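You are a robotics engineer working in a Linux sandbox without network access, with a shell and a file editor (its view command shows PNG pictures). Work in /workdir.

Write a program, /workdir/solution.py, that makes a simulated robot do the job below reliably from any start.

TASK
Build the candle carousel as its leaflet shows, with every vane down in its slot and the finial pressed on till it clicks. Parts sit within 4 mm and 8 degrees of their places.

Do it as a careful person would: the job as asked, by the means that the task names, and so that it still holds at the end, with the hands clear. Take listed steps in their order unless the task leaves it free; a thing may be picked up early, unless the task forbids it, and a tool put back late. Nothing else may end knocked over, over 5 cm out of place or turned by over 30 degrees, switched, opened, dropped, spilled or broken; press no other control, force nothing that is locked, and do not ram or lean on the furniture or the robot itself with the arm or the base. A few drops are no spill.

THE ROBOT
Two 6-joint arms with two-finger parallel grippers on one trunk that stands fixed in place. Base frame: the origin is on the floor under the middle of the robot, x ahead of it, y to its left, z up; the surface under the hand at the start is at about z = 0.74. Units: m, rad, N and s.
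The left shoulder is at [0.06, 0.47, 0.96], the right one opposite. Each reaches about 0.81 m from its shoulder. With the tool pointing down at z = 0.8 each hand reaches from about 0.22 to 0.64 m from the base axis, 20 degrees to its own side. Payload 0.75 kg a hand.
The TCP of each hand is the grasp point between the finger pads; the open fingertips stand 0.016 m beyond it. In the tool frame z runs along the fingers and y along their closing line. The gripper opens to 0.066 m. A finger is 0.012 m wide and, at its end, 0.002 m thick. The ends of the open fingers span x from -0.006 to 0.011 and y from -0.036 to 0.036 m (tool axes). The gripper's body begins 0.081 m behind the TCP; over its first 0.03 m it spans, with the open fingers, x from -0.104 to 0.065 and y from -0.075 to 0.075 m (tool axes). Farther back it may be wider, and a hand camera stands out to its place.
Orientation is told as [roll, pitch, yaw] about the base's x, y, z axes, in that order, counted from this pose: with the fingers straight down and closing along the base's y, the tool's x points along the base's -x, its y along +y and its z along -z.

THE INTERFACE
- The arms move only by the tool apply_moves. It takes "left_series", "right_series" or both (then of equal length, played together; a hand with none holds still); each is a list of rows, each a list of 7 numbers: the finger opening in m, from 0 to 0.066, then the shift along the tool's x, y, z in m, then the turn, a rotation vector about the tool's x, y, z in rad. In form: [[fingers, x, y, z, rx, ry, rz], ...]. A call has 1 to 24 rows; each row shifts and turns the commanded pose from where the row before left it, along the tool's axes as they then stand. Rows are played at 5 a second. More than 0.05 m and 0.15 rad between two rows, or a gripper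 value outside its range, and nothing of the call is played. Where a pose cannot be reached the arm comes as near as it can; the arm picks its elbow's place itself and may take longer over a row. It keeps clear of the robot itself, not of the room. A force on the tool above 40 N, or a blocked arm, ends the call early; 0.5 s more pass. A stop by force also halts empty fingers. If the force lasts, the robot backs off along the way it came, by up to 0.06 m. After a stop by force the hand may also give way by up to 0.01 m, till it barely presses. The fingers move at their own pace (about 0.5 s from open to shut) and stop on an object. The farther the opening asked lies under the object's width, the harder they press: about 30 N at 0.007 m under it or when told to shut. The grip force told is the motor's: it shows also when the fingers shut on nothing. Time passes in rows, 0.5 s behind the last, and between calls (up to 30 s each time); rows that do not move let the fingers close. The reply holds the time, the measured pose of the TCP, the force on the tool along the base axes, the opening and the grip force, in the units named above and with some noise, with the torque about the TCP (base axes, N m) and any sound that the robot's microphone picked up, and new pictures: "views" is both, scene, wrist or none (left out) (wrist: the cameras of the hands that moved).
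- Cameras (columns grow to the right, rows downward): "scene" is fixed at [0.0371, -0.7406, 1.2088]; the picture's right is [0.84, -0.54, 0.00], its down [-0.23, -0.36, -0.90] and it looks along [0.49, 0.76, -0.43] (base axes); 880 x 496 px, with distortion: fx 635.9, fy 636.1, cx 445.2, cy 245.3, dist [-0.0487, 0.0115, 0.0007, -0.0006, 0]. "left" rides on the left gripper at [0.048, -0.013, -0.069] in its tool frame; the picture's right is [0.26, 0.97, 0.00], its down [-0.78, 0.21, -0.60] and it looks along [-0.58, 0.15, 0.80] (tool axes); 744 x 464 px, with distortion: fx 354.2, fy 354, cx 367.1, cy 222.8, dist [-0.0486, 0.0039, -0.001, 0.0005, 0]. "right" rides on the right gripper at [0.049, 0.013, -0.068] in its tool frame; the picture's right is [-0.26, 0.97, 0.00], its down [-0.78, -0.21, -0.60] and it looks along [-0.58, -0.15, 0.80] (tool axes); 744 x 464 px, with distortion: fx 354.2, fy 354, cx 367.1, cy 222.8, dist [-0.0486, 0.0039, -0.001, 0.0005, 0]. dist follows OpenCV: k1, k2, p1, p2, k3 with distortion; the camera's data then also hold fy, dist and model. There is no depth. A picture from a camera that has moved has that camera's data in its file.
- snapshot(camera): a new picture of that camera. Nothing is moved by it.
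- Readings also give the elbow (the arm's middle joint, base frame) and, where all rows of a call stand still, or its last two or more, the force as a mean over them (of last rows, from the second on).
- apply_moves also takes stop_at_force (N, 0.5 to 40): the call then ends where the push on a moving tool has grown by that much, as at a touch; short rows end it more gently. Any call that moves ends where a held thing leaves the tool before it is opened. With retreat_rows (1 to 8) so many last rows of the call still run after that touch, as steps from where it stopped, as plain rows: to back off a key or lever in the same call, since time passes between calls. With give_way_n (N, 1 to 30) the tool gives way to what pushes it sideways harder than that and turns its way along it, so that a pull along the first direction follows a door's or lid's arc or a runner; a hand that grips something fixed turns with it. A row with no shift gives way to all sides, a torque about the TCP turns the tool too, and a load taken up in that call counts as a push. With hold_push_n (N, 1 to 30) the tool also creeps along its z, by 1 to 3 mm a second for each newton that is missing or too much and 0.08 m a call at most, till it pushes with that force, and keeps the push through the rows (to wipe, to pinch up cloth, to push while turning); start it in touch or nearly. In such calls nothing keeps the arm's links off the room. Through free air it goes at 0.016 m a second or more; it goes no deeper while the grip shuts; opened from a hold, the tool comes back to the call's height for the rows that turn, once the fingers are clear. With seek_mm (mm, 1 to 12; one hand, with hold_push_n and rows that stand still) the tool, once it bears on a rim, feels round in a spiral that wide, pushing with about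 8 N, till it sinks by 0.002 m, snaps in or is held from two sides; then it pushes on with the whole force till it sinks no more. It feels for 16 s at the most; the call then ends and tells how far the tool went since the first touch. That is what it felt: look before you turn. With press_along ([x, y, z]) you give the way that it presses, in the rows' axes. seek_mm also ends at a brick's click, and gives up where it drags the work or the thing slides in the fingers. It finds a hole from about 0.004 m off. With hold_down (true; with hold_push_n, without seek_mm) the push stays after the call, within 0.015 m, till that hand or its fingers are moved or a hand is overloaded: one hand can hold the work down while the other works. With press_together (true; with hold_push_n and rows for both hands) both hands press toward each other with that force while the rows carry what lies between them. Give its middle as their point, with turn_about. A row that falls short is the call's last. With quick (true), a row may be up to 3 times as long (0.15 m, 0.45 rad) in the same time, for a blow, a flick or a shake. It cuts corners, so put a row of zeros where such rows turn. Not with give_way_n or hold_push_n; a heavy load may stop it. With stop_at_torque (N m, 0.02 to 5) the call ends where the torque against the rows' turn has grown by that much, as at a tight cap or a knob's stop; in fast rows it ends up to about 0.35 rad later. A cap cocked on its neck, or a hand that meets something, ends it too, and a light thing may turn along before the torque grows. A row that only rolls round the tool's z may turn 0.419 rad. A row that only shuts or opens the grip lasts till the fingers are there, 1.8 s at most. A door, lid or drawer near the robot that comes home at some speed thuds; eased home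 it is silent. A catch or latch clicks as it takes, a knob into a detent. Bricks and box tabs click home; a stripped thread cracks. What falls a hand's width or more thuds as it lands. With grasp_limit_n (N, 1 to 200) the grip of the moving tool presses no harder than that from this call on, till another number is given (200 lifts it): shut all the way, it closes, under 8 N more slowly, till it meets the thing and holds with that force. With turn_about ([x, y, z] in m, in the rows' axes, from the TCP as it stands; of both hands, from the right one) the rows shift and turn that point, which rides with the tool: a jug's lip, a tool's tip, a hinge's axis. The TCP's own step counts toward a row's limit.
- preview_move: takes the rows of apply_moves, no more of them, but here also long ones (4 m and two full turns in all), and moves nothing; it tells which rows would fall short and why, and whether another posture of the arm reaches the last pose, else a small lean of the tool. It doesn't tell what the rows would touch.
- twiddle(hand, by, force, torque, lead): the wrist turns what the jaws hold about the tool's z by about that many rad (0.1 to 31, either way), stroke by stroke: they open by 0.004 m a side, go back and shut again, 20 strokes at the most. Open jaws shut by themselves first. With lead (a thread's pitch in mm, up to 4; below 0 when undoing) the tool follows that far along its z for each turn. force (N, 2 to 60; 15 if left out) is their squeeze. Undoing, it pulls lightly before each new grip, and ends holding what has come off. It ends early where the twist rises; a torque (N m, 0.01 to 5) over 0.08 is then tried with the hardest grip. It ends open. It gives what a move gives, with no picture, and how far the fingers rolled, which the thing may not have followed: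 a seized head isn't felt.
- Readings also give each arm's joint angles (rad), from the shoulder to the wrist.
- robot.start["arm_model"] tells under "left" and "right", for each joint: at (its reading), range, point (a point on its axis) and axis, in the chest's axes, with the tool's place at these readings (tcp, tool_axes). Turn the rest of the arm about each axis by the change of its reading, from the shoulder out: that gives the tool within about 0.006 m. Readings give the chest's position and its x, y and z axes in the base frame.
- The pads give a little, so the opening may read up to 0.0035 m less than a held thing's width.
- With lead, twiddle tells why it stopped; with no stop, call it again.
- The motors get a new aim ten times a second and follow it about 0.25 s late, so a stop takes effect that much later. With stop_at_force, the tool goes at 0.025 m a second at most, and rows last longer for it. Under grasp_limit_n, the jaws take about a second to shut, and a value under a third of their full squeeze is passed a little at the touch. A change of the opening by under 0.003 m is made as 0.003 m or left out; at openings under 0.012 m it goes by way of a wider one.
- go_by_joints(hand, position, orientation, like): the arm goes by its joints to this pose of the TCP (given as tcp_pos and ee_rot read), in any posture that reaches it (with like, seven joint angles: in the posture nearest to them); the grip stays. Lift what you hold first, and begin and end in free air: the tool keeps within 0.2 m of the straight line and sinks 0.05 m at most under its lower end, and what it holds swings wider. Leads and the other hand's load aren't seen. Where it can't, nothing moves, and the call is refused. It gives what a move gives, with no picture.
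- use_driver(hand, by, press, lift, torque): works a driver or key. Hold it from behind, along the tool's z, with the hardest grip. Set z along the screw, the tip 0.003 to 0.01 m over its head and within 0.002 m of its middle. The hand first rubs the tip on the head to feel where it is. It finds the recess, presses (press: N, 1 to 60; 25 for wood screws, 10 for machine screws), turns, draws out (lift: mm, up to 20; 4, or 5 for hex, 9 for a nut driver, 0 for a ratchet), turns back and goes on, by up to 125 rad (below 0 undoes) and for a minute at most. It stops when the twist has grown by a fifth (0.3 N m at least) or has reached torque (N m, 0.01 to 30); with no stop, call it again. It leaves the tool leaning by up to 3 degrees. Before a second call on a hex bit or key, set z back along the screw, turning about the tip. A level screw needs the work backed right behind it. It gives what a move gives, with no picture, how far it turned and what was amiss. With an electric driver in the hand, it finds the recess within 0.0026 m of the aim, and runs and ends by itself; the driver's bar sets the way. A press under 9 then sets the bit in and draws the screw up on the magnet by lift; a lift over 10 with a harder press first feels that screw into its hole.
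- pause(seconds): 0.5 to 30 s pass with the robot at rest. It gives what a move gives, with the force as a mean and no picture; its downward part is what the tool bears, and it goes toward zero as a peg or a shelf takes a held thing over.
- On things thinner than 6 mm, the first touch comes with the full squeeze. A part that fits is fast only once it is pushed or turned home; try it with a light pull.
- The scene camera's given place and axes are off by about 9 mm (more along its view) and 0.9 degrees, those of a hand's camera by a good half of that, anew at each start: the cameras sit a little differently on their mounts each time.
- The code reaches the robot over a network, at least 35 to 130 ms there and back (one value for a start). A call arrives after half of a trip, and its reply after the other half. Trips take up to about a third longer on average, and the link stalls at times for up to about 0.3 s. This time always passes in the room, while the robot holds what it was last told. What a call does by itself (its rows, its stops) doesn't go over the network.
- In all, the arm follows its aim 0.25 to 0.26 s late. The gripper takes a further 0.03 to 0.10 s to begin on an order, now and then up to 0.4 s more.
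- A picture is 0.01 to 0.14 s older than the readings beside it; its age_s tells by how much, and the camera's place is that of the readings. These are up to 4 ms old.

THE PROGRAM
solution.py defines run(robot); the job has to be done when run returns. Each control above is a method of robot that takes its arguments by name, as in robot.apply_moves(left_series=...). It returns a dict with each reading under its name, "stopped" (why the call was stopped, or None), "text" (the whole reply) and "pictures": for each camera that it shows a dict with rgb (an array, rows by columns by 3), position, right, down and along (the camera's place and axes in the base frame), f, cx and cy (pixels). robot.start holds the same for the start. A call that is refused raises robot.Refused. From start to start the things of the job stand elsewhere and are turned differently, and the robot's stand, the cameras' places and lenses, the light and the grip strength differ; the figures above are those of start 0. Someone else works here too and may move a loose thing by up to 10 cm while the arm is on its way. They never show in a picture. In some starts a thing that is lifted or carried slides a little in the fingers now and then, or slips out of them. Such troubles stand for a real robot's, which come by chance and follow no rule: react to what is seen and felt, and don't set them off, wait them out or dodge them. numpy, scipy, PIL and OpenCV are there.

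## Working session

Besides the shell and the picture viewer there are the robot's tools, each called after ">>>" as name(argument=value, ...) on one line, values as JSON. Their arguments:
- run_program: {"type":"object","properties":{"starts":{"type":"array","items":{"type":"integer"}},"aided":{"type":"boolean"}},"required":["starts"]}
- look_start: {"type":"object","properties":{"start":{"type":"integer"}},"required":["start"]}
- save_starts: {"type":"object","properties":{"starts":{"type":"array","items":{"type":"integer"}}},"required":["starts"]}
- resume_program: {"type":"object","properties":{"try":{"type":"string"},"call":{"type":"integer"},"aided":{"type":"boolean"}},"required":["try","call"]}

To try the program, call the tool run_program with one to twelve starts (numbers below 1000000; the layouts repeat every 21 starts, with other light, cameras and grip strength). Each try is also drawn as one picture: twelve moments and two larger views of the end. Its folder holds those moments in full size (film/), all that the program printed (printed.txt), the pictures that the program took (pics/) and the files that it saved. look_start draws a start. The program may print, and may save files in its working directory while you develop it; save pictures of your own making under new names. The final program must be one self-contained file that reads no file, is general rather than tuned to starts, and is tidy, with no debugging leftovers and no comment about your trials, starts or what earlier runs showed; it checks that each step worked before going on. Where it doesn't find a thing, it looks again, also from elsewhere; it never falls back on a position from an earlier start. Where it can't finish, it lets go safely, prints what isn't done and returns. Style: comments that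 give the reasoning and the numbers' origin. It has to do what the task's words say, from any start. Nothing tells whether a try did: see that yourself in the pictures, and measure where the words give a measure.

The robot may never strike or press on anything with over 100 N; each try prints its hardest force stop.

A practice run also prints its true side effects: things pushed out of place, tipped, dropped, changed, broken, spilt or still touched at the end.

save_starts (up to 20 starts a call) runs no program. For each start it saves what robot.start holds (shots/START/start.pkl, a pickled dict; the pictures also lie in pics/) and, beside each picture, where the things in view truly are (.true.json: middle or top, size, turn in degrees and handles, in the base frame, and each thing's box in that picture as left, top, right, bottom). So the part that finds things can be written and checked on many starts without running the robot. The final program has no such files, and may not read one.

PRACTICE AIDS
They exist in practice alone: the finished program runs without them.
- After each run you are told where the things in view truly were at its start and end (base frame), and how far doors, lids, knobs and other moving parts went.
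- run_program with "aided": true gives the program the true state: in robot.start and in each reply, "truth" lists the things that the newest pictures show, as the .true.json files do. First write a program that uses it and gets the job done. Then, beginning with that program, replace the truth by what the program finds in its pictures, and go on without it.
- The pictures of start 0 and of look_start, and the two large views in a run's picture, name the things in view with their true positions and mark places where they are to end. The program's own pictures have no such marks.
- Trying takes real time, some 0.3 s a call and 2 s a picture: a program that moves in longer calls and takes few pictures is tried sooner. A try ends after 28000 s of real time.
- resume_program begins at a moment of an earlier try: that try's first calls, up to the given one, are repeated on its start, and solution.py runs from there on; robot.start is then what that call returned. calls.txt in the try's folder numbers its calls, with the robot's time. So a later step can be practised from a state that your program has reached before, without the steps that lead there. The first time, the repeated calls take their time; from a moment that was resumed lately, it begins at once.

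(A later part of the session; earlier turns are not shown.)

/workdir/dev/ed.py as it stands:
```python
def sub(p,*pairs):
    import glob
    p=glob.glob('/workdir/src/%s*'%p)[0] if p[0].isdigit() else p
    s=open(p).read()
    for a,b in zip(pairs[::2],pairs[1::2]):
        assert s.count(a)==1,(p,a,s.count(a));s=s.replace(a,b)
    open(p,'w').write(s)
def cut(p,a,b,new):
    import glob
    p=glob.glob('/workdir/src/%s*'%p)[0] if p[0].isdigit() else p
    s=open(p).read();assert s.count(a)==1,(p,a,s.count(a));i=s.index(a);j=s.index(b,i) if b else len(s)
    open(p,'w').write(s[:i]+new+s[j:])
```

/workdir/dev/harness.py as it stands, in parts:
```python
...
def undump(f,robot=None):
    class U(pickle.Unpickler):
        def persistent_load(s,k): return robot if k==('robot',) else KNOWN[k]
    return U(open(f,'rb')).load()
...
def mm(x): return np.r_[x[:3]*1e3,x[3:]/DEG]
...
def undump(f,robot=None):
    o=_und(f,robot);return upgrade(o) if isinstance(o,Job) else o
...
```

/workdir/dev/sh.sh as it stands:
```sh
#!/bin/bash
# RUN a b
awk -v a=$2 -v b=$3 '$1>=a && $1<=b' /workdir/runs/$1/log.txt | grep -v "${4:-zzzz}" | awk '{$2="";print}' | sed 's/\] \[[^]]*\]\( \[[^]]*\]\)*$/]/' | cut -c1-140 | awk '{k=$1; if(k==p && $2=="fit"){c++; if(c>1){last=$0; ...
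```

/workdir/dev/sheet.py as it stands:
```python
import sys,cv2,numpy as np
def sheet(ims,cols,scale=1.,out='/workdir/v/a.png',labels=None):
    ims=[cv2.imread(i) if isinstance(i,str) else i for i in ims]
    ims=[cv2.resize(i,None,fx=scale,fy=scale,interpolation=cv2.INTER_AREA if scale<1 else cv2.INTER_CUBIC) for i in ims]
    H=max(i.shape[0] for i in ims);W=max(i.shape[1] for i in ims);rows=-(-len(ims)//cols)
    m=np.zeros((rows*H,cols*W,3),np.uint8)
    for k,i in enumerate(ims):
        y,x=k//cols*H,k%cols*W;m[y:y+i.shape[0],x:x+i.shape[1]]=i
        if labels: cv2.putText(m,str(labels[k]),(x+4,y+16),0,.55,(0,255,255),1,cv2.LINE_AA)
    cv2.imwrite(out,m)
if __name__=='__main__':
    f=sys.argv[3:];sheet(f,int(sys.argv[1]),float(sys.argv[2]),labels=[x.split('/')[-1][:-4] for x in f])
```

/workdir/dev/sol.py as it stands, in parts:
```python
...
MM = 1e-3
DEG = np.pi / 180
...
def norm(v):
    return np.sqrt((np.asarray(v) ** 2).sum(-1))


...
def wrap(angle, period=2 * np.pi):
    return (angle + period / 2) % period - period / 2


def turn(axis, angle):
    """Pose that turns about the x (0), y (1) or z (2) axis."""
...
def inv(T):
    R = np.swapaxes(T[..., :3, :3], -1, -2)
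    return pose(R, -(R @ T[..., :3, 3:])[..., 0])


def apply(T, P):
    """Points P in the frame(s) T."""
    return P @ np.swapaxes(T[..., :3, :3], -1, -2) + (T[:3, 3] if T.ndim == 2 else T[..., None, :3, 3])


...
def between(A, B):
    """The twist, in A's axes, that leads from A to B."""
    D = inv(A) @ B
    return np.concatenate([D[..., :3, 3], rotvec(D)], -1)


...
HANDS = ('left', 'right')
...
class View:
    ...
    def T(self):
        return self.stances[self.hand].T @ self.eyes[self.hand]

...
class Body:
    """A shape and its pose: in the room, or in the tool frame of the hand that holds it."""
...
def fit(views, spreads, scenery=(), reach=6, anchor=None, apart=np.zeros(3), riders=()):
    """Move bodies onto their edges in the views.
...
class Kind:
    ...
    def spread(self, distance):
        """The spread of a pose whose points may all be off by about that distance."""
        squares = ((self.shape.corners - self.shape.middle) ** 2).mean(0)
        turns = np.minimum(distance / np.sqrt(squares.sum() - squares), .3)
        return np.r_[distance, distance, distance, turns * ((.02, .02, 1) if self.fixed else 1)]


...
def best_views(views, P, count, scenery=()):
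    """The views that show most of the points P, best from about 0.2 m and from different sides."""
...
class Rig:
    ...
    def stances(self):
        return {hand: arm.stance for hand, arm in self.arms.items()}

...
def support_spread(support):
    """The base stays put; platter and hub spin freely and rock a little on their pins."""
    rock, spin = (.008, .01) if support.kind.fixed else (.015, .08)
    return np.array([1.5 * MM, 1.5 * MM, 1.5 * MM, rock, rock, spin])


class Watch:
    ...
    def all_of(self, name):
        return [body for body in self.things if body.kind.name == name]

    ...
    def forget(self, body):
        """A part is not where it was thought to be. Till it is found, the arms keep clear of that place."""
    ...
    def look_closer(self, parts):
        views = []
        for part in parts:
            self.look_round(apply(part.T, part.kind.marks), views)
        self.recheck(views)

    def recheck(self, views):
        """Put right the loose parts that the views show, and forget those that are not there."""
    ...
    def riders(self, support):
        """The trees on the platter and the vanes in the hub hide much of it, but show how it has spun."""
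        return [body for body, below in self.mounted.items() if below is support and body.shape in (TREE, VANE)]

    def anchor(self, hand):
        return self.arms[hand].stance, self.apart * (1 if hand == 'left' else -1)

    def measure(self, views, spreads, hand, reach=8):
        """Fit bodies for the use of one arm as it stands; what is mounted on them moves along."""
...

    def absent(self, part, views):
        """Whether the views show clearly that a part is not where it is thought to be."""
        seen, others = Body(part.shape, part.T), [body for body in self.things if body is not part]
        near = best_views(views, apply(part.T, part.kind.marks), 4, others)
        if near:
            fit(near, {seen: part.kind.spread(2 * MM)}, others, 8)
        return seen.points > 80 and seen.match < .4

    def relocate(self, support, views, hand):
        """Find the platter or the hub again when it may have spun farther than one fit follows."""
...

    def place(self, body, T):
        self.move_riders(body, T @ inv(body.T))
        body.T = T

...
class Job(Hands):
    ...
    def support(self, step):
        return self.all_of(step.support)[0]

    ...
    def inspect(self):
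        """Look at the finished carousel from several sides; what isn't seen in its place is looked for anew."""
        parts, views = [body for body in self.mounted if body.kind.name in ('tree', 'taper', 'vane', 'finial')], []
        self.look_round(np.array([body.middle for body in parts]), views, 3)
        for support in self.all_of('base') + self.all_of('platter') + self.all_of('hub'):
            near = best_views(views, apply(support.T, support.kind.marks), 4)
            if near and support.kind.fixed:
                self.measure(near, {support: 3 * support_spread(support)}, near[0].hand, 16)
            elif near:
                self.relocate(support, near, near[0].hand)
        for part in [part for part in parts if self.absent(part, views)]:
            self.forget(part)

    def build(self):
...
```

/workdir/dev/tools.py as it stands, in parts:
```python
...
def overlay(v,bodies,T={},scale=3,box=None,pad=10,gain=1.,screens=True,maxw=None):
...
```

```bash
cd /workdir; cat > dev/t_h.py <<'E'
from harness import *
import harness
harness.R=type('R',(),dict(n=0,t=0));os.chdir('/tmp');harness.dump=lambda *a:None;harness.log=lambda *a,**k:None
d='/workdir/runs/029_start51/'
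job=undump(d+'ck_1560.pkl');views=undump(d+'m_1597.pkl')[0];things=undump(d+'m_1587.pkl')[2]
for b,x in zip(job.things,things): b.T=x.T
for h in HANDS: job.arms[h].stance=views[0].stances[h]
hub,=job.all_of('hub');T0=hub.T;job.apart=np.array([0,.004,0])
for a in (0,10,25,40,60,100,180):
    job.place(hub,T0@turn(2,a*DEG));t=time.time();job.relocate(hub,views,'left');print(a,mm(between(T0,hub.T)),'%.2f'%hub.match,'t %.1f'%(time.time()-t))
E
./py dev/t_h.py; dev/sh.sh 029_start61 860 1020 "fit\|settle\|straight\|fingers\|sink" | cut -c1-150;  dev/sh.sh 029_start56 640 700 "fit\|settle\|straight\|fingers\|sink" | cut -c1-150; dev/sh.sh 029_start56 900 965 "fit\|settle\|straight\|fingers\|sink" | cut -c1-150; grep -h "racks\|fit . . base" runs/029_start57/log.txt | awk '{n=$1; $1=$2=""; print n,$0}' | cut -c1-70 | awk '{gsub(/\[/,"[ "); if (($8>2||$8<-2||$9>2||$9<-2)) print}'
```

```text
0 [ 1.2 -0.5 -0.2 -0.4  0.5 -0.2] 0.64 t 1.4
10 [ 1.3 -0.7 -0.2 -1.   0.1 -0.2] 0.58 t 5.1
25 [  1.2  -0.6   0.1   0.2   0.8 119.6] 0.65 t 5.3
40 [ 1.2 -0.6  0.1 -0.2  0.7 59.6] 0.65 t 5.2
60 [ 1.2 -0.5 -0.2 -0.1  0.7 59.8] 0.64 t 5.7
100 [  1.2  -0.6   0.1   0.2   0.8 119.6] 0.65 t 5.2
180 [   0.9   -0.6   -0.    -2.2   -1.2 -180. ] 0.68 t 1.3
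870  handover right [448.4 -48.9 870.4] w 12.8 at [ 1. 0. 32.1]
890  put down taper left
895  forget taper [369.6 38.9 762.1]
897  TROUBLE the taper could not be taken to its place in that grip ['bring']
920  detect 9 tape 0.99 [339.7 56.5 755.1] up 0.00 missing []
920  pick taper right [339.7 56.5 755.1] up [0.3 1. 0. ] w 12.8 cost 9.9 tilt 8 skew 0 at [-2. 0. 60.3]
928  forget taper [368.7 35.7 754.4]
928  TROUBLE the taper is not where it was ['bring', 'take', 'pick']
948  detect 8 tape 0.97 [415.9 61.2 753.8] up 0.01 missing []
948  pick taper left [415.9 61.2 753.8] up [ 0.2 -1. 0. ] w 12.8 cost 2.4 tilt 23 skew 0 at [-1.8 0. 31.2]
964  handover left [456.1 -85.6 861.2] w 12.8 at [-2. 0. 60.3]
982  mount taper right [ 59.4 -59.4 18. ] tilt 82
1010  mounted taper [ 0.4 0.5 -0.2 0. 0.3 -0. ] 0.99
1010  pick hub right [ 501.1 -206.4 747.3] up [-0. 0. 1.] w 54.0 cost 0.3 tilt 8 skew 0 at [-0. -0.1 11. ]
650  mount vane left [-8.5 14.7 22. ] tilt 18
671  mounted vane [ 0.7 0.1 0.4 0.1 2.9 -0.2] 0.82
671  pick vane left [445.8 174.7 751.5] up [ 0.2 -1. 0. ] w 2.2 cost 4.2 tilt 30 skew 0 at [32. -0.9 11.4]
684  mount vane left [ -8.5 -14.7 22. ] tilt 118
690  put down vane left
695  forget vane [324.7 232.6 769.7]
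697  TROUBLE the vane could not be taken to its place in that grip ['bring']
914  mounted vane [ 0.1 -0.1 0.9 -0.9 3.4 -0.2] 0.87
914  pick vane left [195.7 362.9 748.9] up [ 0.1 -0.9 0.4] w 2.2 cost 8.8 tilt 46 skew 27 at [ 70.5 -10.5 6.3]
928  forget vane [236.8 372.3 754.3]
945  detect 7 vane 0.92 [197.9 362. 751.1] up 0.72 missing []
945  pick vane left [197.9 362. 751.1] up [-0.1 -0.7 0.7] w 6.2 cost 7.3 tilt 40 skew 34 at [ 1.5 0. 12.4]
956  put down vane left
958  forget vane [501.7 255.7 780.2]
960  TROUBLE the vane could not be taken to its place in that grip ['bring']
44   detect 20 base 0.92 missing [ 'racks', 'post', 'taper', 'platter',
1022   fit l 2 racks 0.86/286 [ -1.4 4.5 -3.3 0. -0.1 0.7] [  0.1 1.5 -0
1086   fit l 2 racks 0.92/176 [ -4.5 -2.2 2.9 0. -0. -0. ] [  0. 0.7 -0.
1202   fit l 2 base 0.51/408 [ -6.8 0.6 0.2 0.3 0.5 0.2] [ 0. 0.2 0.2]
```

```bash
cd /workdir; cat > dev/t_h.py <<'E'
from harness import *
import harness
harness.R=type('R',(),dict(n=0,t=0));os.chdir('/tmp');harness.dump=lambda *a:None;harness.log=lambda *a,**k:None
d='/workdir/runs/029_start51/'
for ck,m,pm in ((1560,1597,1587),(1560,1566,1566)):
  job=undump(d+'ck_%04d.pkl'%ck);views=undump(d+'m_%04d.pkl'%m)[0];things=undump(d+'m_%04d.pkl'%pm)[2]
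  for b,x in zip(job.things,things): b.T=x.T
  for h in HANDS: job.arms[h].stance=views[0].stances[h]
  hub,=job.all_of('hub');job.apart=np.array([0,.004,0]);job.relocate(hub,views,'left');T0=hub.T
  for a in range(0,360,60):
    job.place(hub,T0@turn(2,a*DEG));o=''
    for r in job.riders(hub):
        s=Body(r.shape,r.T);fit(views,{s:r.kind.spread(2*MM)},[b for b in job.things if b is not r],8,*job.anchor('left'));o+=' %.2f/%3d'%(s.match,s.points)
    print(a,o)
E
./py dev/t_h.py; dev/sh.sh 029_start57 985 1025 "settle\|fingers" | cut -c1-130 | head -30; tail -n 6 /tmp/k_old.txt /tmp/k_new.txt | cut -c1-200;
```

```text
0  0.93/179 0.89/128 0.92/206 0.90/131 0.91/109
60  0.25/ 23 0.90/137 0.93/ 95 0.93/179 0.90/123
120  0.85/191 0.91/181 0.91/125 0.06/ 19 0.90/132
180  0.82/ 92 0.30/ 37 0.91/133 0.92/206 0.93/178
240  0.94/116 0.91/206 0.93/178 0.90/109 0.26/ 31
300  0.84/126 0.92/ 97 0.05/ 18 0.91/124 0.91/207
0  0.93/193 0.91/127 0.91/190 0.91/125 0.94/ 88
60  0.19/ 25 0.92/132 0.94/102 0.92/201 0.90/123
120  0.82/177 0.92/200 0.92/127 0.15/ 21 0.91/124
180  0.81/ 90 0.19/ 36 0.91/130 0.90/190 0.92/201
240  0.89/118 0.89/190 0.92/202 0.94/ 98 0.12/ 36
300  0.84/125 0.94/101 0.22/ 35 0.91/124 0.90/191
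991  straight l [-0.9 0.3 1.2] F [-4.3 0.8 0.4] o 13.1
993  fit r 2 vane 0.87/142 [-0.2 1. 0.8 -0.7 -0.2 -0.8]
993  mount vane right [-17. 0. 22.] tilt 66
1000  fit r 2 vane 0.91/134 d1.0 hub 0.29/428 d2.1 rel [ -16.1 -2.4 49.2 6.2 6.3 -179.8]
1000  fit r 2 hub 0.51/407 [-2. -1.4 2.1 1.1 -1.4 0.7]
  ..1000  fit r 2 vane 0.87/139 d0.5 hub 0.89/431 d2.8 rel [-11.3 1.3 49.8 -3.6 -4.4 179.1]
1002  straight r [-0.4 -0.3 -1.4] F [ 0.6 1.3 -2. ] o 1.3
1005  fit r 2 vane 0.84/166 d0.3 hub 0.91/411 d0.1 rel [-17.8 -1.3 40.6 -3.5 -2.8 179.4]
1006  sink 11.5 [ -0.4 -0.5 -12.3] F [ 0.4 2. -1.3]
1008  fit r 2 vane 0.73/155 d0.7 hub 0.91/465 d0.5 rel [-17.8 -0.4 28.4 -3.9 3.1 179. ]
1009  straight r [-0.5 0.3 1.8] F [ 1.1 4.2 -1.5] o 1.3
1011  fit r 2 vane 0.79/153 d0.4 hub 0.90/474 d0.4 rel [-17.6 -0.3 23. -2. -2.7 179.7]
1013  straight r [ 0.9 0.4 -0.5] F [ 1.7 5.6 -2.7] o 13.1
1015  fit r 2 hub 0.88/485 [-0.7 -0.2 0.3 -0. -0.8 -0. ]
1015  fit r 2 vane 0.84/183 d1.5 hub 0.87/494 d0.9 rel [ -18. -0.1 23.3 5.2 -2.2 -179.4]
  ..1015  fit r 2 vane 0.84/184 d0.1 hub 0.88/499 d0.1 rel [ -17.9 -0.1 23.4 5.2 -2.2 -179.4]
1015  mounted vane [0.9 0.1 1.4 1.4 3.3 0.6] 0.84
1015  pick vane left [287.6 356.4 767.1] up [-0.1 -1. -0. ] w 2.2 cost 3.4 tilt 24 skew 10 at [ 70.3 -10.6 6.3]
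1020  fit l 1 vane 1.00/56 [ 0.2 0. -0.6 0.1 0. -0.3]
1020  fit l 1 vane 1.00/56 [ 0. -0. 0. 0. 0. 0.]
1022  fit l 2 vane 0.99/134 [-0.4 -0.5 0.3 -0.2 0.3 -0.3]
1022  fit l 1 vane 0.99/77 [-0. -0. 0. -0.1 0. 0. ]
  ..1022  fit l 2 racks 0.86/286 [-1.4 4.5 -3.3 0. -0.1 0.7]
1025  straight l [-0.7 1.3 -1.1] F [-0.4 -0.8 -2.7] o 13.1
==> /tmp/k_old.txt <==
029_start49 t 45 n 21 [] vanes 95 95 93 91 87 79 least 0.70 []
029_start51 t 41 n 21 [] vanes 97 93 93 92 88 92 least 0.72 []
029_start53 t 80 n 21 [] vanes 97 97 96 94 91 91 least 0.66 [('taper', array([ 269., -299.,  808.]), 0.66, 1.0)]
029_start55 t 38 n 21 [] vanes 96 94 93 90 81 80 least 0.70 []
029_start56 t 49 n 21 [] vanes 97 96 96 94 86 85 least 0.67 []
029_start57 t 51 n 21 [] vanes 97 95 95 95 86 90 least 0.67 []

==> /tmp/k_new.txt <==
029_start49 t 34 n 21 [] vanes 97 96 95 94 93 83 least 0.70 []
029_start51 t 37 n 21 [] vanes 98 94 93 92 89 89 least 0.72 []
029_start53 t 82 n 21 [] vanes 98 98 97 96 92 92 least 0.66 [('taper', array([ 269., -299.,  807.]), 0.66, 1.0)]
029_start55 t 42 n 21 [] vanes 98 95 92 89 81 84 least 0.70 [('vane', array([271., 113., 761.]), 0.81, -0.83)]
029_start56 t 89 n 21 [] vanes 97 97 97 96 95 83 least 0.66 []
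029_start57 t 79 n 21 [] vanes 97 97 95 95 91 89 least 0.67 []
```

```bash
cd /workdir; cat > /tmp/e.py <<'E'
from ed import sub,cut
cut('85',"    def absent(self","    def place(self",'''    def sighted(self, part, views, hand):
        """A copy of a part that is fitted anew, all by itself."""
        seen = Body(part.shape, part.T)
        fit(views, {seen: part.kind.spread(2 * MM)}, [body for body in self.things if body is not part], 8, *self.anchor(hand))
        return seen

    def relocate(self, support, views, hand):
        """Find the platter or the hub again when it may have spun farther than one fit follows."""
        def fitted(angle):
            self.place(support, start @ turn(2, angle))
            self.measure(views, {support: 2 * support_spread(support)}, hand, 12)
            # Unless the pictures clearly say otherwise, it has hardly spun.
            found = support.points * (support.match - .35) * (.8 - .1 * abs(angle) if abs(angle) > .1 else 1)
            return found if support.match > .55 else -abs(angle), angle, support.T, support.match, support.points

        start, side, riders = support.T, 360 // support.kind.fold, self.riders(support)
        spots = apply(inv(start), np.reshape([rider.T[:3, 3] for rider in riders], (-1, 3)))
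        period = next(angle for angle in range(side, 361, side)
                      if all(norm(spots - spot).min() < 8 * MM for spot in apply(turn(2, angle * DEG), spots)))
        results = [fitted(0)]
        results += map(fitted, wrap(np.arange(15, period * (support.match < .62), 15) * DEG, period * DEG))
        _, angle, T, support.match, support.points = max(results, key=lambda result: result[0])
        # Its sides look alike; only riders that are clearly missed tell that it has spun by whole sides.
        best = -np.inf, T, riders
        for spin in sorted(wrap(angle + np.arange(0, period, side) * DEG, period * DEG), key=abs):
            if best[0] < -20 * abs(spin):
                self.place(support, T @ turn(2, spin - angle))
                seen = [self.sighted(rider, views, hand) for rider in riders]
                best = max(best, (sum(min(body.evidence, 0) for body in seen) - 20 * abs(spin), support.T, seen),
                           key=lambda option: option[0])
        self.place(support, best[1])
        # Riders settle in their play as others are added.
        for rider, seen in zip(riders, best[2]):
            rider.T = seen.T if seen.match > .75 and seen.points > 60 else rider.T

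''')
sub('90',"""        for part in [part for part in parts if self.absent(part, views)]:
            self.forget(part)
""","""        for part in parts:
            near = best_views(views, apply(part.T, part.kind.marks), 4, [body for body in self.things if body is not part])
            if near and (seen := self.sighted(part, near, near[0].hand)).points > 100 and seen.match < .4:
                self.forget(part)
""")
E
PYTHONPATH=dev python /tmp/e.py; cat > dev/t_h.py <<'E'
from harness import *
import harness
harness.R=type('R',(),dict(n=0,t=0));os.chdir('/tmp');harness.dump=lambda *a:None;harness.log=lambda *a,**k:None
d='/workdir/runs/029_start51/'
for a in (0,10,25,40,60,100,180):
    job=undump(d+'ck_1560.pkl');views=undump(d+'m_1597.pkl')[0];things=undump(d+'m_1587.pkl')[2]
    for b,x in zip(job.things,things): b.T=x.T
    for h in HANDS: job.arms[h].stance=views[0].stances[h]
    hub,=job.all_of('hub');T0=hub.T;job.apart=np.array([0,.004,0])
    job.place(hub,T0@turn(2,a*DEG));t=time.time();job.relocate(hub,views,'left');m=hub.match;t=time.time()-t
    job.measure(views,{hub:support_spread(hub)},'left');print(a,mm(between(T0,hub.T)),'%.2f %.2f'%(m,hub.match),'t %.1f'%t)
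E
./py dev/t_h.py
```

```text
0 [ 1.2 -0.5 -0.  -0.5  0.4 -0.2] 0.64 0.89 t 0.5
10 [ 1.3 -0.7 -0.2 -1.   0.2 -0.2] 0.58 0.89 t 6.2
25 [ 1.2 -0.6  0.1 -0.6  0.5 -0.4] 0.65 0.91 t 5.9
40 [ 1.2 -0.6  0.1 -0.6  0.8 59.6] 0.65 0.79 t 6.0
60 [ 1.2 -0.6  0.  -0.5  0.7 59.8] 0.64 0.80 t 6.1
100 [  1.2  -0.6   0.1   0.1   1.  119.6] 0.65 0.83 t 6.1
180 [   0.9   -0.6    0.    -2.    -1.1 -180. ] 0.68 0.82 t 0.4
```

```bash
cd /workdir; dev/sh.sh 029_start61 44 110 "fingers" | cut -c1-130 | head -24; dev/sh.sh 029_start61 250 268 | cut -c1-170;  dev/sh.sh 029_start62 985 1000 | cut -c1-130; dev/sh.sh 029_start42 440 482 "fingers" | cut -c1-130
```

```text
44  detect 20 base 0.92 missing ['racks', 'post', 'taper', 'platter', 'hub', 'beam', 'tree', 'finial', 'vane']
44  detect 20 post 0.91 [424.7 -44.1 746.5] up 1.00 post 0.84 [ 424.3 -104. 746.7] up 1.00 tape 0.98 [349.6 -43.2 747.1] up 1.00 t
44  pick finial left [689. 113.1 753.3] up [-1. -0.1 0.1] w 18.2 cost 2.2 tilt 38 skew 0 at [-1.8 0. 31.8]
48  fit l 1 finial 0.94/103 [1.2 0.3 0.2 0.7 0.1 0. ]
48  fit l 1 finial 0.93/102 [ 0.1 0. -0. -0. 0.1 -0. ]
50  fit l 2 finial 0.92/219 [ 0.1 -0.1 0.3 -0.1 -0.2 -0. ]
50  fit l 1 finial 0.93/120 [ 0.1 -0. -0.1 -0.2 0.3 0. ]
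51  settle l 1 0.70 [-0.5 0.1 -0.4]
52  straight l [-0.8 0.4 1.7] F [-5.8 1. -0.8] o 25.8
57  settle l 5 0.62 [-0.5 0. -0.1]
59  straight l [-1.1 1.1 -4.7] F [ 3.5 -1.1 -4.5] o 16.7
60  fit l 1 finial 0.96/96 [-0.5 0.5 -0.4 0.4 -0.1 -0. ]
60  put down finial left
63  straight l [0.9 0.1 0.9] F [14.3 -0.4 -2.1] o 16.7
63  forget finial [635.1 342.5 771.1]
65  straight l [-0.5 1. 0.3] F [-9.5 -0.7 -0.9] o 26.5
82  detect 7 fini 0.86 [635. 343.8 745.9] up 1.00 missing []
82  pick platter right [ 652.1 -185.9 747.4] up [0. 0. 1.] w 6.0 cost 0.9 tilt 75 skew 0 at [ 0.8 0.5 99.7]
87  fit r 1 platter 0.74/69 [ 5.3 0.9 -0.1 -0.7 2. 0.2]
87  fit r 1 platter 0.75/69 [ 0.1 -0. -0.1 -0.1 0.1 0. ]
89  fit r 2 platter 0.79/185 [ 7.1 1.8 0.5 -0.7 1.5 -0.4]
89  fit r 1 platter 0.80/116 [ 0. 0.2 -0. 0.1 0.1 -0. ]
89  TROUBLE the platter has shifted ['bring', 'take']
89  pick platter right [ 664.3 -189.8 747.5] up [-0.1 -0. 1. ] w 6.0 cost 0.9 tilt 71 skew 0 at [ 0.8 0.5 99.7]
251  fit l 2 platter 0.76/409 [-0.6 -0.1 0. -0.1 -0. -0.3]
251  fit l 2 tree 0.89/172 d0.4 platter 0.77/454 d0.0 rel [ 35.7 -0.6 5.1 0.6 0.8 -108.5]
  ..251  fit l 2 tree 0.89/173 d0.1 platter 0.76/461 d0.0 rel [ 35.7 -0.7 5.1 0.6 0.7 -108.5]
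251  mounted tree [ 0.7 -0.1 0.1 -0.2 0.8 -0.5] 0.89
251  pick tree right [480.6 -67.6 750.2] up [-0. 0.2 1. ] w 26.0 cost 1.1 tilt 50 skew 0 at [ 0.7 0. 15.8]
254  fingers r 34.0->33.7 0.0
258  fit r 1 tree 1.00/53 [ 1.2 -5.9 -0.2 -9.3 -0.8 0. ]
258  fit r 1 tree 1.00/55 [ 0.1 -0. -0.2 -0.3 -0.6 -0. ]
260  fit r 2 tree 0.85/170 [-1. 0.9 -1.1 0.1 -0.9 0. ]
260  fit r 1 tree 0.76/119 [-0. 0.1 0. 0.1 0. -0. ]
  ..260  fit r 2 racks 0.79/125 [-2.3 0.8 -1.7 0. -0. 0.4]
261  ! apply_moves stopped in row 12 (right hand): the force on the tool passed its limit at 40 N (the readings are from after the stop); th
262  fingers r 34.0->33.7 0.1
264  straight r [ 3.3 -0.8 9.5] F [-22.3 -10.5 3. ] o 33.7
264  forget tree [478. -72. 775.6]
264  TROUBLE stopped in row 12 (right hand): the force on the tool passed its limit at 40 N (the readings are from after the stop); the comm
985  fit l 1 finial 0.78/102 [-4.5 -1.5 -0. -4.4 -3.5 -0. ]
985  fit l 1 finial 0.93/101 [ 0.1 -0.1 -0.2 1.5 -0.2 -0. ]
987  fit l 2 finial 0.96/209 [-0.4 0.2 0. 2.1 0.3 0. ]
987  fit l 1 finial 0.97/108 [ 0. -0.1 -0. -0.8 -0. -0. ]
989  settle l 2 0.77 [-0.5 -0.2 -0.3]
990  straight l [ 0.7 -0.4 2.3] F [-5.1 1.3 -0.5] o 40.3
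995  settle l 5 2.25 [1.7 0.2 1.4]
996  fingers l 0.0->18.4 33.1
997  straight l [-0.4 1.2 -0.6] F [-11.9 3.9 -0.8] o 18.4
998  fit l 1 finial 0.19/83 [-0.5 2.3 -1.2 9.4 3.2 0. ]
998  TROUBLE the finial does not lie in the hand as expected ['bring', 'take', 'pick', 'track']
998  handover left [428.9 108.8 841.8] w 18.2 at [ 0.9 0.2 32.3]
1000  fingers r 66.0->65.5 0.1
441  fit l 2 beam 0.70/184 d0.2 base 0.72/99 d0.5 rel [ 1.5 1.4 160.1 -0.4 1.1 0. ]
449  settle l 8 1.23 [ 0.5 1. -1.6]
451  fit l 2 beam 0.66/177 d0.6 base 0.73/99 d0.1 rel [ 1.3 1.6 159.1 -0.5 1. -0.1]
459  settle l 8 1.48 [ 1.1 0.8 -1.1]
461  fit l 2 beam 0.64/176 d0.1 base 0.73/97 d0.4 rel [ 1.6 0.7 159. -0.4 1.3 -0. ]
462  sink 9.0 [ 0.3 -0.5 -0.1] F [0.6 1.4 1.5]
464  fit l 2 beam 0.66/175 d0.1 base 0.76/99 d0.7 rel [ 1.5 0.8 158.6 -0.4 0.9 -0.2]
465  sink -3.0 [0.1 0.3 0.1] F [ 0.5 2.7 -2.4]
473  settle l 8 0.93 [ 0.7 0.5 -0.4]
475  fit l 2 beam 0.71/183 d0.3 base 0.77/98 d0.5 rel [ 1.3 0.1 160.3 0. 0.8 -0.2]
476  sink 10.3 [ 0.2 0. -1.6] F [-10. 8.5 0.2]
478  fit l 2 beam 0.63/175 d0.3 base 0.76/101 d0.9 rel [ 1.7 0.9 158.5 -0.4 1.3 -0.2]
479  sink -3.0 [0.2 0.2 0.1] F [ 0.5 1.2 -2.2]
480  straight l [-1.6 -2.2 -2.8] F [14.1 -8.6 -1.2] o 20.7
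480  TROUBLE the beam does not go on ['bring', 'run', 'enter']
480  handover left [412.4 134.9 858.7] w 22.0 at [ -0. -25.7 5.7]
```

```bash
cd /workdir; cat > dev/t_h.py <<'E'
from harness import *
from tools import overlay,sheet
ims=[];lab=[]
for run,n in (('029_start61',89),('029_start61',260)):
    views,bodies,things,T,b0,sp=undump('/workdir/runs/%s/m_%04d.pkl'%(run,n))
    for v in views:
        ims.append(overlay(v,[b for b in things if b.kind.name in('tree','platter','post','base')],T,1,box=[0,0,744,464],gain=1.2));lab.append('%s %d %s'%(run,n,v.hand))
sheet(ims,2,labels=lab)
E
./py dev/t_h.py; dev/sh.sh 029_start61 89 125 "fingers" | cut -c1-130 | head -20;  dev/sh.sh 029_start61 264 300 "fingers" | cut -c1-130 | head; grep "^  44.*detect 20 post" runs/029_start61/log.txt | cut -c350-900
```

```text
89  fit r 2 platter 0.79/185 [ 7.1 1.8 0.5 -0.7 1.5 -0.4]
89  fit r 1 platter 0.80/116 [ 0. 0.2 -0. 0.1 0.1 -0. ]
89  TROUBLE the platter has shifted ['bring', 'take']
89  pick platter right [ 664.3 -189.8 747.5] up [-0.1 -0. 1. ] w 6.0 cost 0.9 tilt 71 skew 0 at [ 0.8 0.5 99.7]
92  fit r 1 platter 0.96/66 [ 0.5 4.6 -0.3 -0.3 2.5 -0. ]
92  fit r 1 platter 0.96/67 [ 0.1 -0. -0.1 -0. 0. 0. ]
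94  fit r 2 platter 0.82/168 [ 2.8 -2.2 -0.3 -0.4 -0.4 -0. ]
94  fit r 1 platter 0.78/94 [ 0. 0. -0. 0. 0. 0.]
94  TROUBLE the platter has shifted ['bring', 'take']
94  pick platter right [ 668.4 -189.5 746.4] up [-0.1 -0. 1. ] w 6.0 cost 0.9 tilt 69 skew 0 at [ 0.8 0.5 99.7]
97  fit r 1 platter 0.99/75 [ 0.7 1.4 -1. -0.6 1.3 -0. ]
97  fit r 1 platter 0.97/73 [-0. -0. 0.1 0. -0. 0. ]
99  fit r 2 platter 0.69/173 [-0.5 -3.6 1.4 -2.7 3.3 0.2]
99  fit r 1 platter 0.51/98 [ 0.1 -0.1 0. -0.1 0.1 0. ]
99  forget platter [ 684.4 -192.5 827.7]
99  TROUBLE the platter is not where it was ['bring', 'take', 'pick']
108  detect 3 plat 0.95 [ 651.4 -184.3 748.9] up 1.00 missing []
108  pick platter right [ 651.4 -184.3 748.9] up [-0. 0. 1.] w 6.0 cost 0.9 tilt 75 skew 0 at [ 0.8 0.5 99.7]
113  fit r 1 platter 0.80/67 [ 0.9 -1.7 -1.7 0. 0. -0. ]
113  fit r 1 platter 0.80/66 [-0. 0. -0.1 0. -0. 0. ]
264  straight r [ 3.3 -0.8 9.5] F [-22.3 -10.5 3. ] o 33.7
264  forget tree [478. -72. 775.6]
264  TROUBLE stopped in row 12 (right hand): the force on the tool passed its limit at 40 N (the readings are from after the stop)
284  detect 8 tree 0.91 [479.2 -72.1 747.9] up 1.00 missing []
284  pick tree left [699.9 247.5 738.7] up [ 0. -0. 1.] w 26.0 cost 0.4 tilt 45 skew 0 at [ 0.7 0. 15.8]
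290  fit l 1 tree 0.99/69 [-0.1 1.2 0.6 0.4 0.2 0. ]
290  fit l 1 tree 0.99/69 [-0. 0. 0. -0. -0. 0.]
292  fit l 2 tree 0.89/185 [-0.1 -0.6 -0.7 0.1 -0.1 -0. ]
292  fit l 1 tree 0.82/120 [ 0. -0.2 -0. 0. -0. 0. ]
293  settle l 1 1.15 [ 0.6 -0.9 0.4]
[354.7 170.4 748.1] up 1.00 tree 0.92 [312.8  12.3 746.6] up 1.00 tree 0.92 [479.6 -72.6 746.8] up 1.00 tree 0.90 [700.  247.2 739.1] up 1.00 fini 0.88 [689.  113.1 753.3] up 0.12 vane 0.97 [353.8 308.1 764.7] up 1.00 vane 0.97 [327.2 362.6 760.7] up 0.87 vane 0.97 [442.1 420.9 751.4] up 0.12 vane 0.96 [505.6 446.6 763.8] up 1.00 vane 0.95 [503.8 306.6 764.1] up 1.00 vane 0.94 [504.6 376.6 763.9] up 1.00 missing []
```

View /workdir/v/a.png

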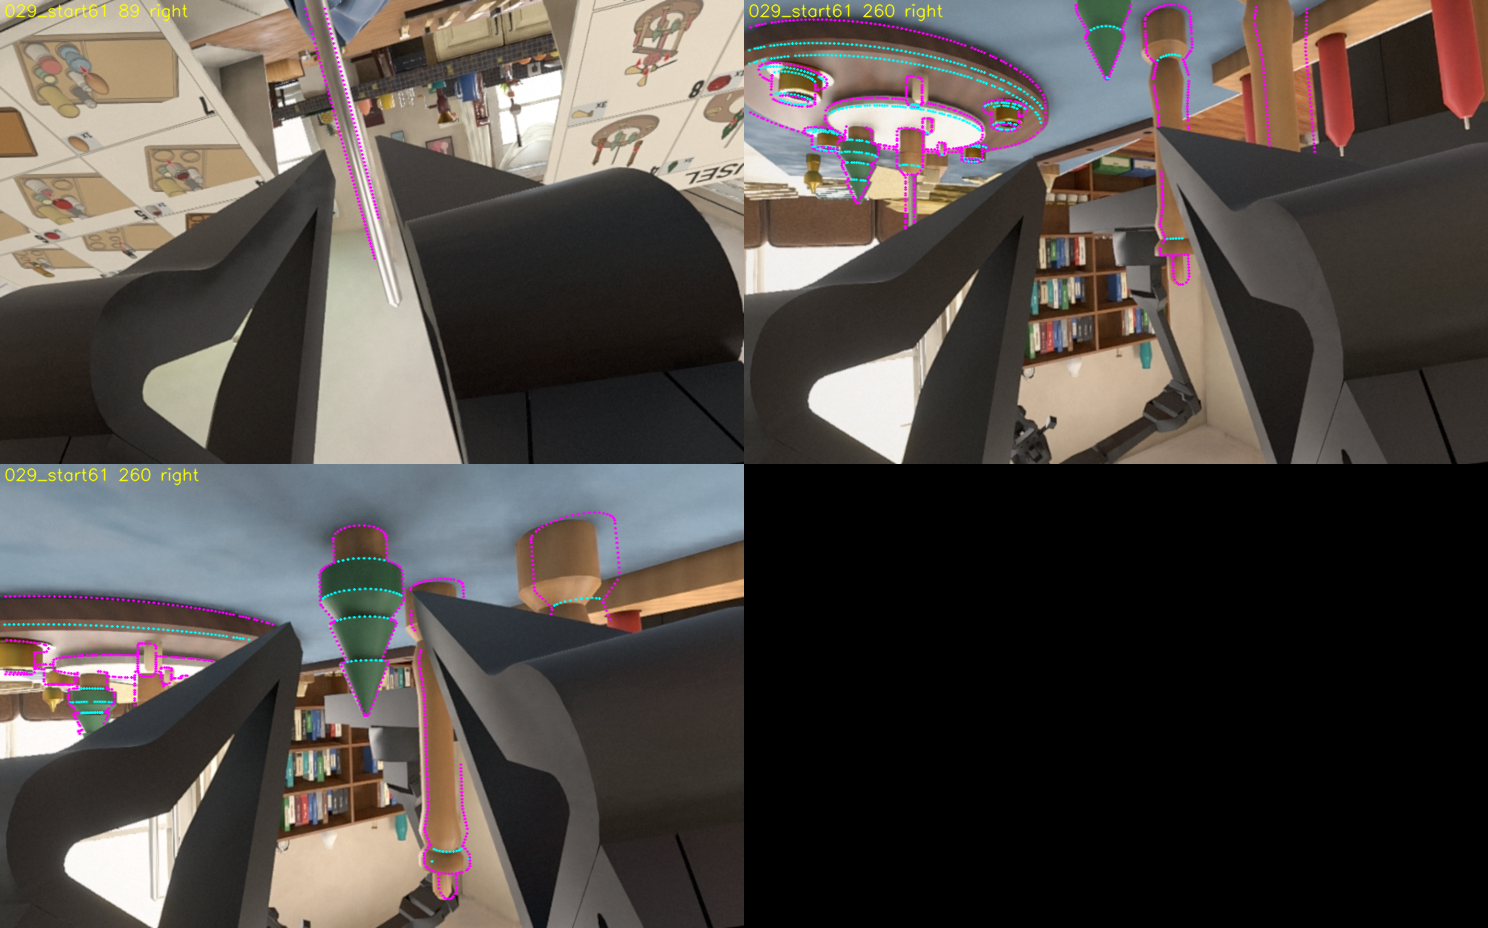

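```bash
cd /workdir; ls runs/029_start49 | grep -v "^m_\|^ck_\|^d_\|^tr_"; ls runs/029_start49/pics | wc -l; ls runs/029_start49/pics | head -5; head -c 1500 runs/029_start49/calls.txt; echo; cat runs/029_start49/pics/$(ls runs/029_start49/pics | grep json | sed -n 5p) | head -c 900; echo; grep -n "def tightness" -A8 src/70_room.py; cat dev/main_solution.py; cat build.py
```

```text
calls.txt
film
film.png
log.txt
moves.pkl
pics
printed.txt
solution.py
648
000_left.json
000_left.png
000_right.json
000_right.png
000_scene.json
1 0.8 s go_by_joints
2 1.7 s go_by_joints
3 7.3 s apply_moves
4 9.6 s apply_moves
5 9.7 s snapshot
6 9.9 s snapshot
7 15.4 s apply_moves
8 18.2 s apply_moves
9 18.4 s snapshot
10 18.6 s snapshot
11 24.2 s apply_moves
12 29.6 s apply_moves
13 29.7 s snapshot
14 29.9 s snapshot
15 35.4 s apply_moves
16 40.9 s apply_moves
17 45.0 s apply_moves
18 45.2 s snapshot
19 45.4 s snapshot
20 50.9 s apply_moves
21 55.3 s apply_moves
22 55.5 s snapshot
23 55.6 s snapshot
24 61.1 s apply_moves
25 66.6 s apply_moves
26 70.4 s apply_moves
27 70.6 s snapshot
28 70.8 s snapshot
29 76.3 s apply_moves
30 81.7 s apply_moves
31 87.2 s apply_moves
32 88.0 s apply_moves
33 88.2 s snapshot
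34 88.3 s snapshot
35 94.0 s apply_moves
36 98.5 s apply_moves
37 98.6 s snapshot
38 98.8 s snapshot
39 104.3 s apply_moves
40 108.4 s apply_moves
41 108.5 s snapshot
42 108.7 s snapshot
43 114.2 s apply_moves
44 116.2 s apply_moves
45 147.7 s apply_moves
46 152.1 s apply_moves
47 152.3 s snapshot
48 155.6 s apply_moves
49 155.8 s snapshot
50 159.4 s apply_moves
51 162.7 s apply_moves
52 165.2 s apply_moves
53 166.4 s apply_moves
54 169.9 s apply_moves
55 170.0 s snapshot
56 175.0 s apply_moves
57 180.6 s apply_moves
58 181.4 s apply_moves
59 181.6 s snapshot
60 181.7 s snapshot
61 184.1 s apply_moves
62 187.8 s apply_moves
63 192.1 s apply_moves
64 194.3 s apply_moves
65 197.9 s apply_moves
66 200.0 s apply_moves
67 201.9 s apply_moves
68 203.9 s apply_moves
69 206.0 s apply_moves
70 206.1 s snapshot
71 206.4 s sn
{"position": [0.2955, -0.3045, 1.1141], "right": [-0.961, -0.1899, -0.2009], "down": [-0.2283, 0.9548, 0.1901], "along": [0.1558, 0.2286, -0.961], "f": 354.2, "cx": 367.1, "cy": 222.8, "fy": 354.0, "dist": [-0.0486, 0.0039, -0.001, 0.0005, 0], "model": "radial", "age_s": 0.025}
67:def tightness(gap, brush=0.):
68-    """The cost of a small clearance. At a high price, it may fall short of the least by `brush`."""
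69-    lack = .8 * MM - gap
70-    return np.where(lack < brush, 2.5 * np.maximum(1 - gap / (7 * MM), 0) ** 2 + 4 * (lack > 0), NEVER)
71-
72-
73-LEVERS = np.array([.5, .55, .45, .2, .22, .13])
74-
75-
import sys;sys.path.insert(0,'/workdir/dev')
from harness import *
def run(robot):
    job,resumed=start(robot);STATE['most']=12;STATE['quiet']=True
    def f():
        if not resumed: job.survey()
        job.build();job.finish()
    guarded(f)
    log('mounted',len(job.mounted)-1,'troubles',STATE.get('t',0),show=True)
"""Concatenate src/*.py into dev/sol.py (and into solution.py with the argument 'final')."""
import glob,sys
s='\n\n'.join(open(f).read().rstrip('\n')+'\n' for f in sorted(glob.glob('/workdir/src/*.py')))
open('/workdir/dev/sol.py','w').write(s)
if 'final' in sys.argv: open('/workdir/solution.py','w').write(s)
```

```bash
cd /workdir; pgrep -af t_kit; wc -l src/*.py; ls runs | tail -20
```

```text
   190 src/10_geom.py
    54 src/15_colour.py
   187 src/20_calib.py
   195 src/30_shape.py
    76 src/35_parts.py
   176 src/50_fit.py
   233 src/55_find.py
    20 src/56_kinds.py
    53 src/57_around.py
   254 src/60_rig.py
   159 src/70_room.py
   116 src/75_grips.py
   177 src/80_plan.py
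   304 src/85_watch.py
   201 src/87_hands.py
   412 src/90_job.py
  2807 total
026_start27
026_start29
026_start31
026_start32
026_start33
026_start41
027_start23
028_start23
029_start42
029_start49
029_start51
029_start53
029_start55
029_start56
029_start57
029_start58
029_start59
029_start60
029_start61
029_start62
```

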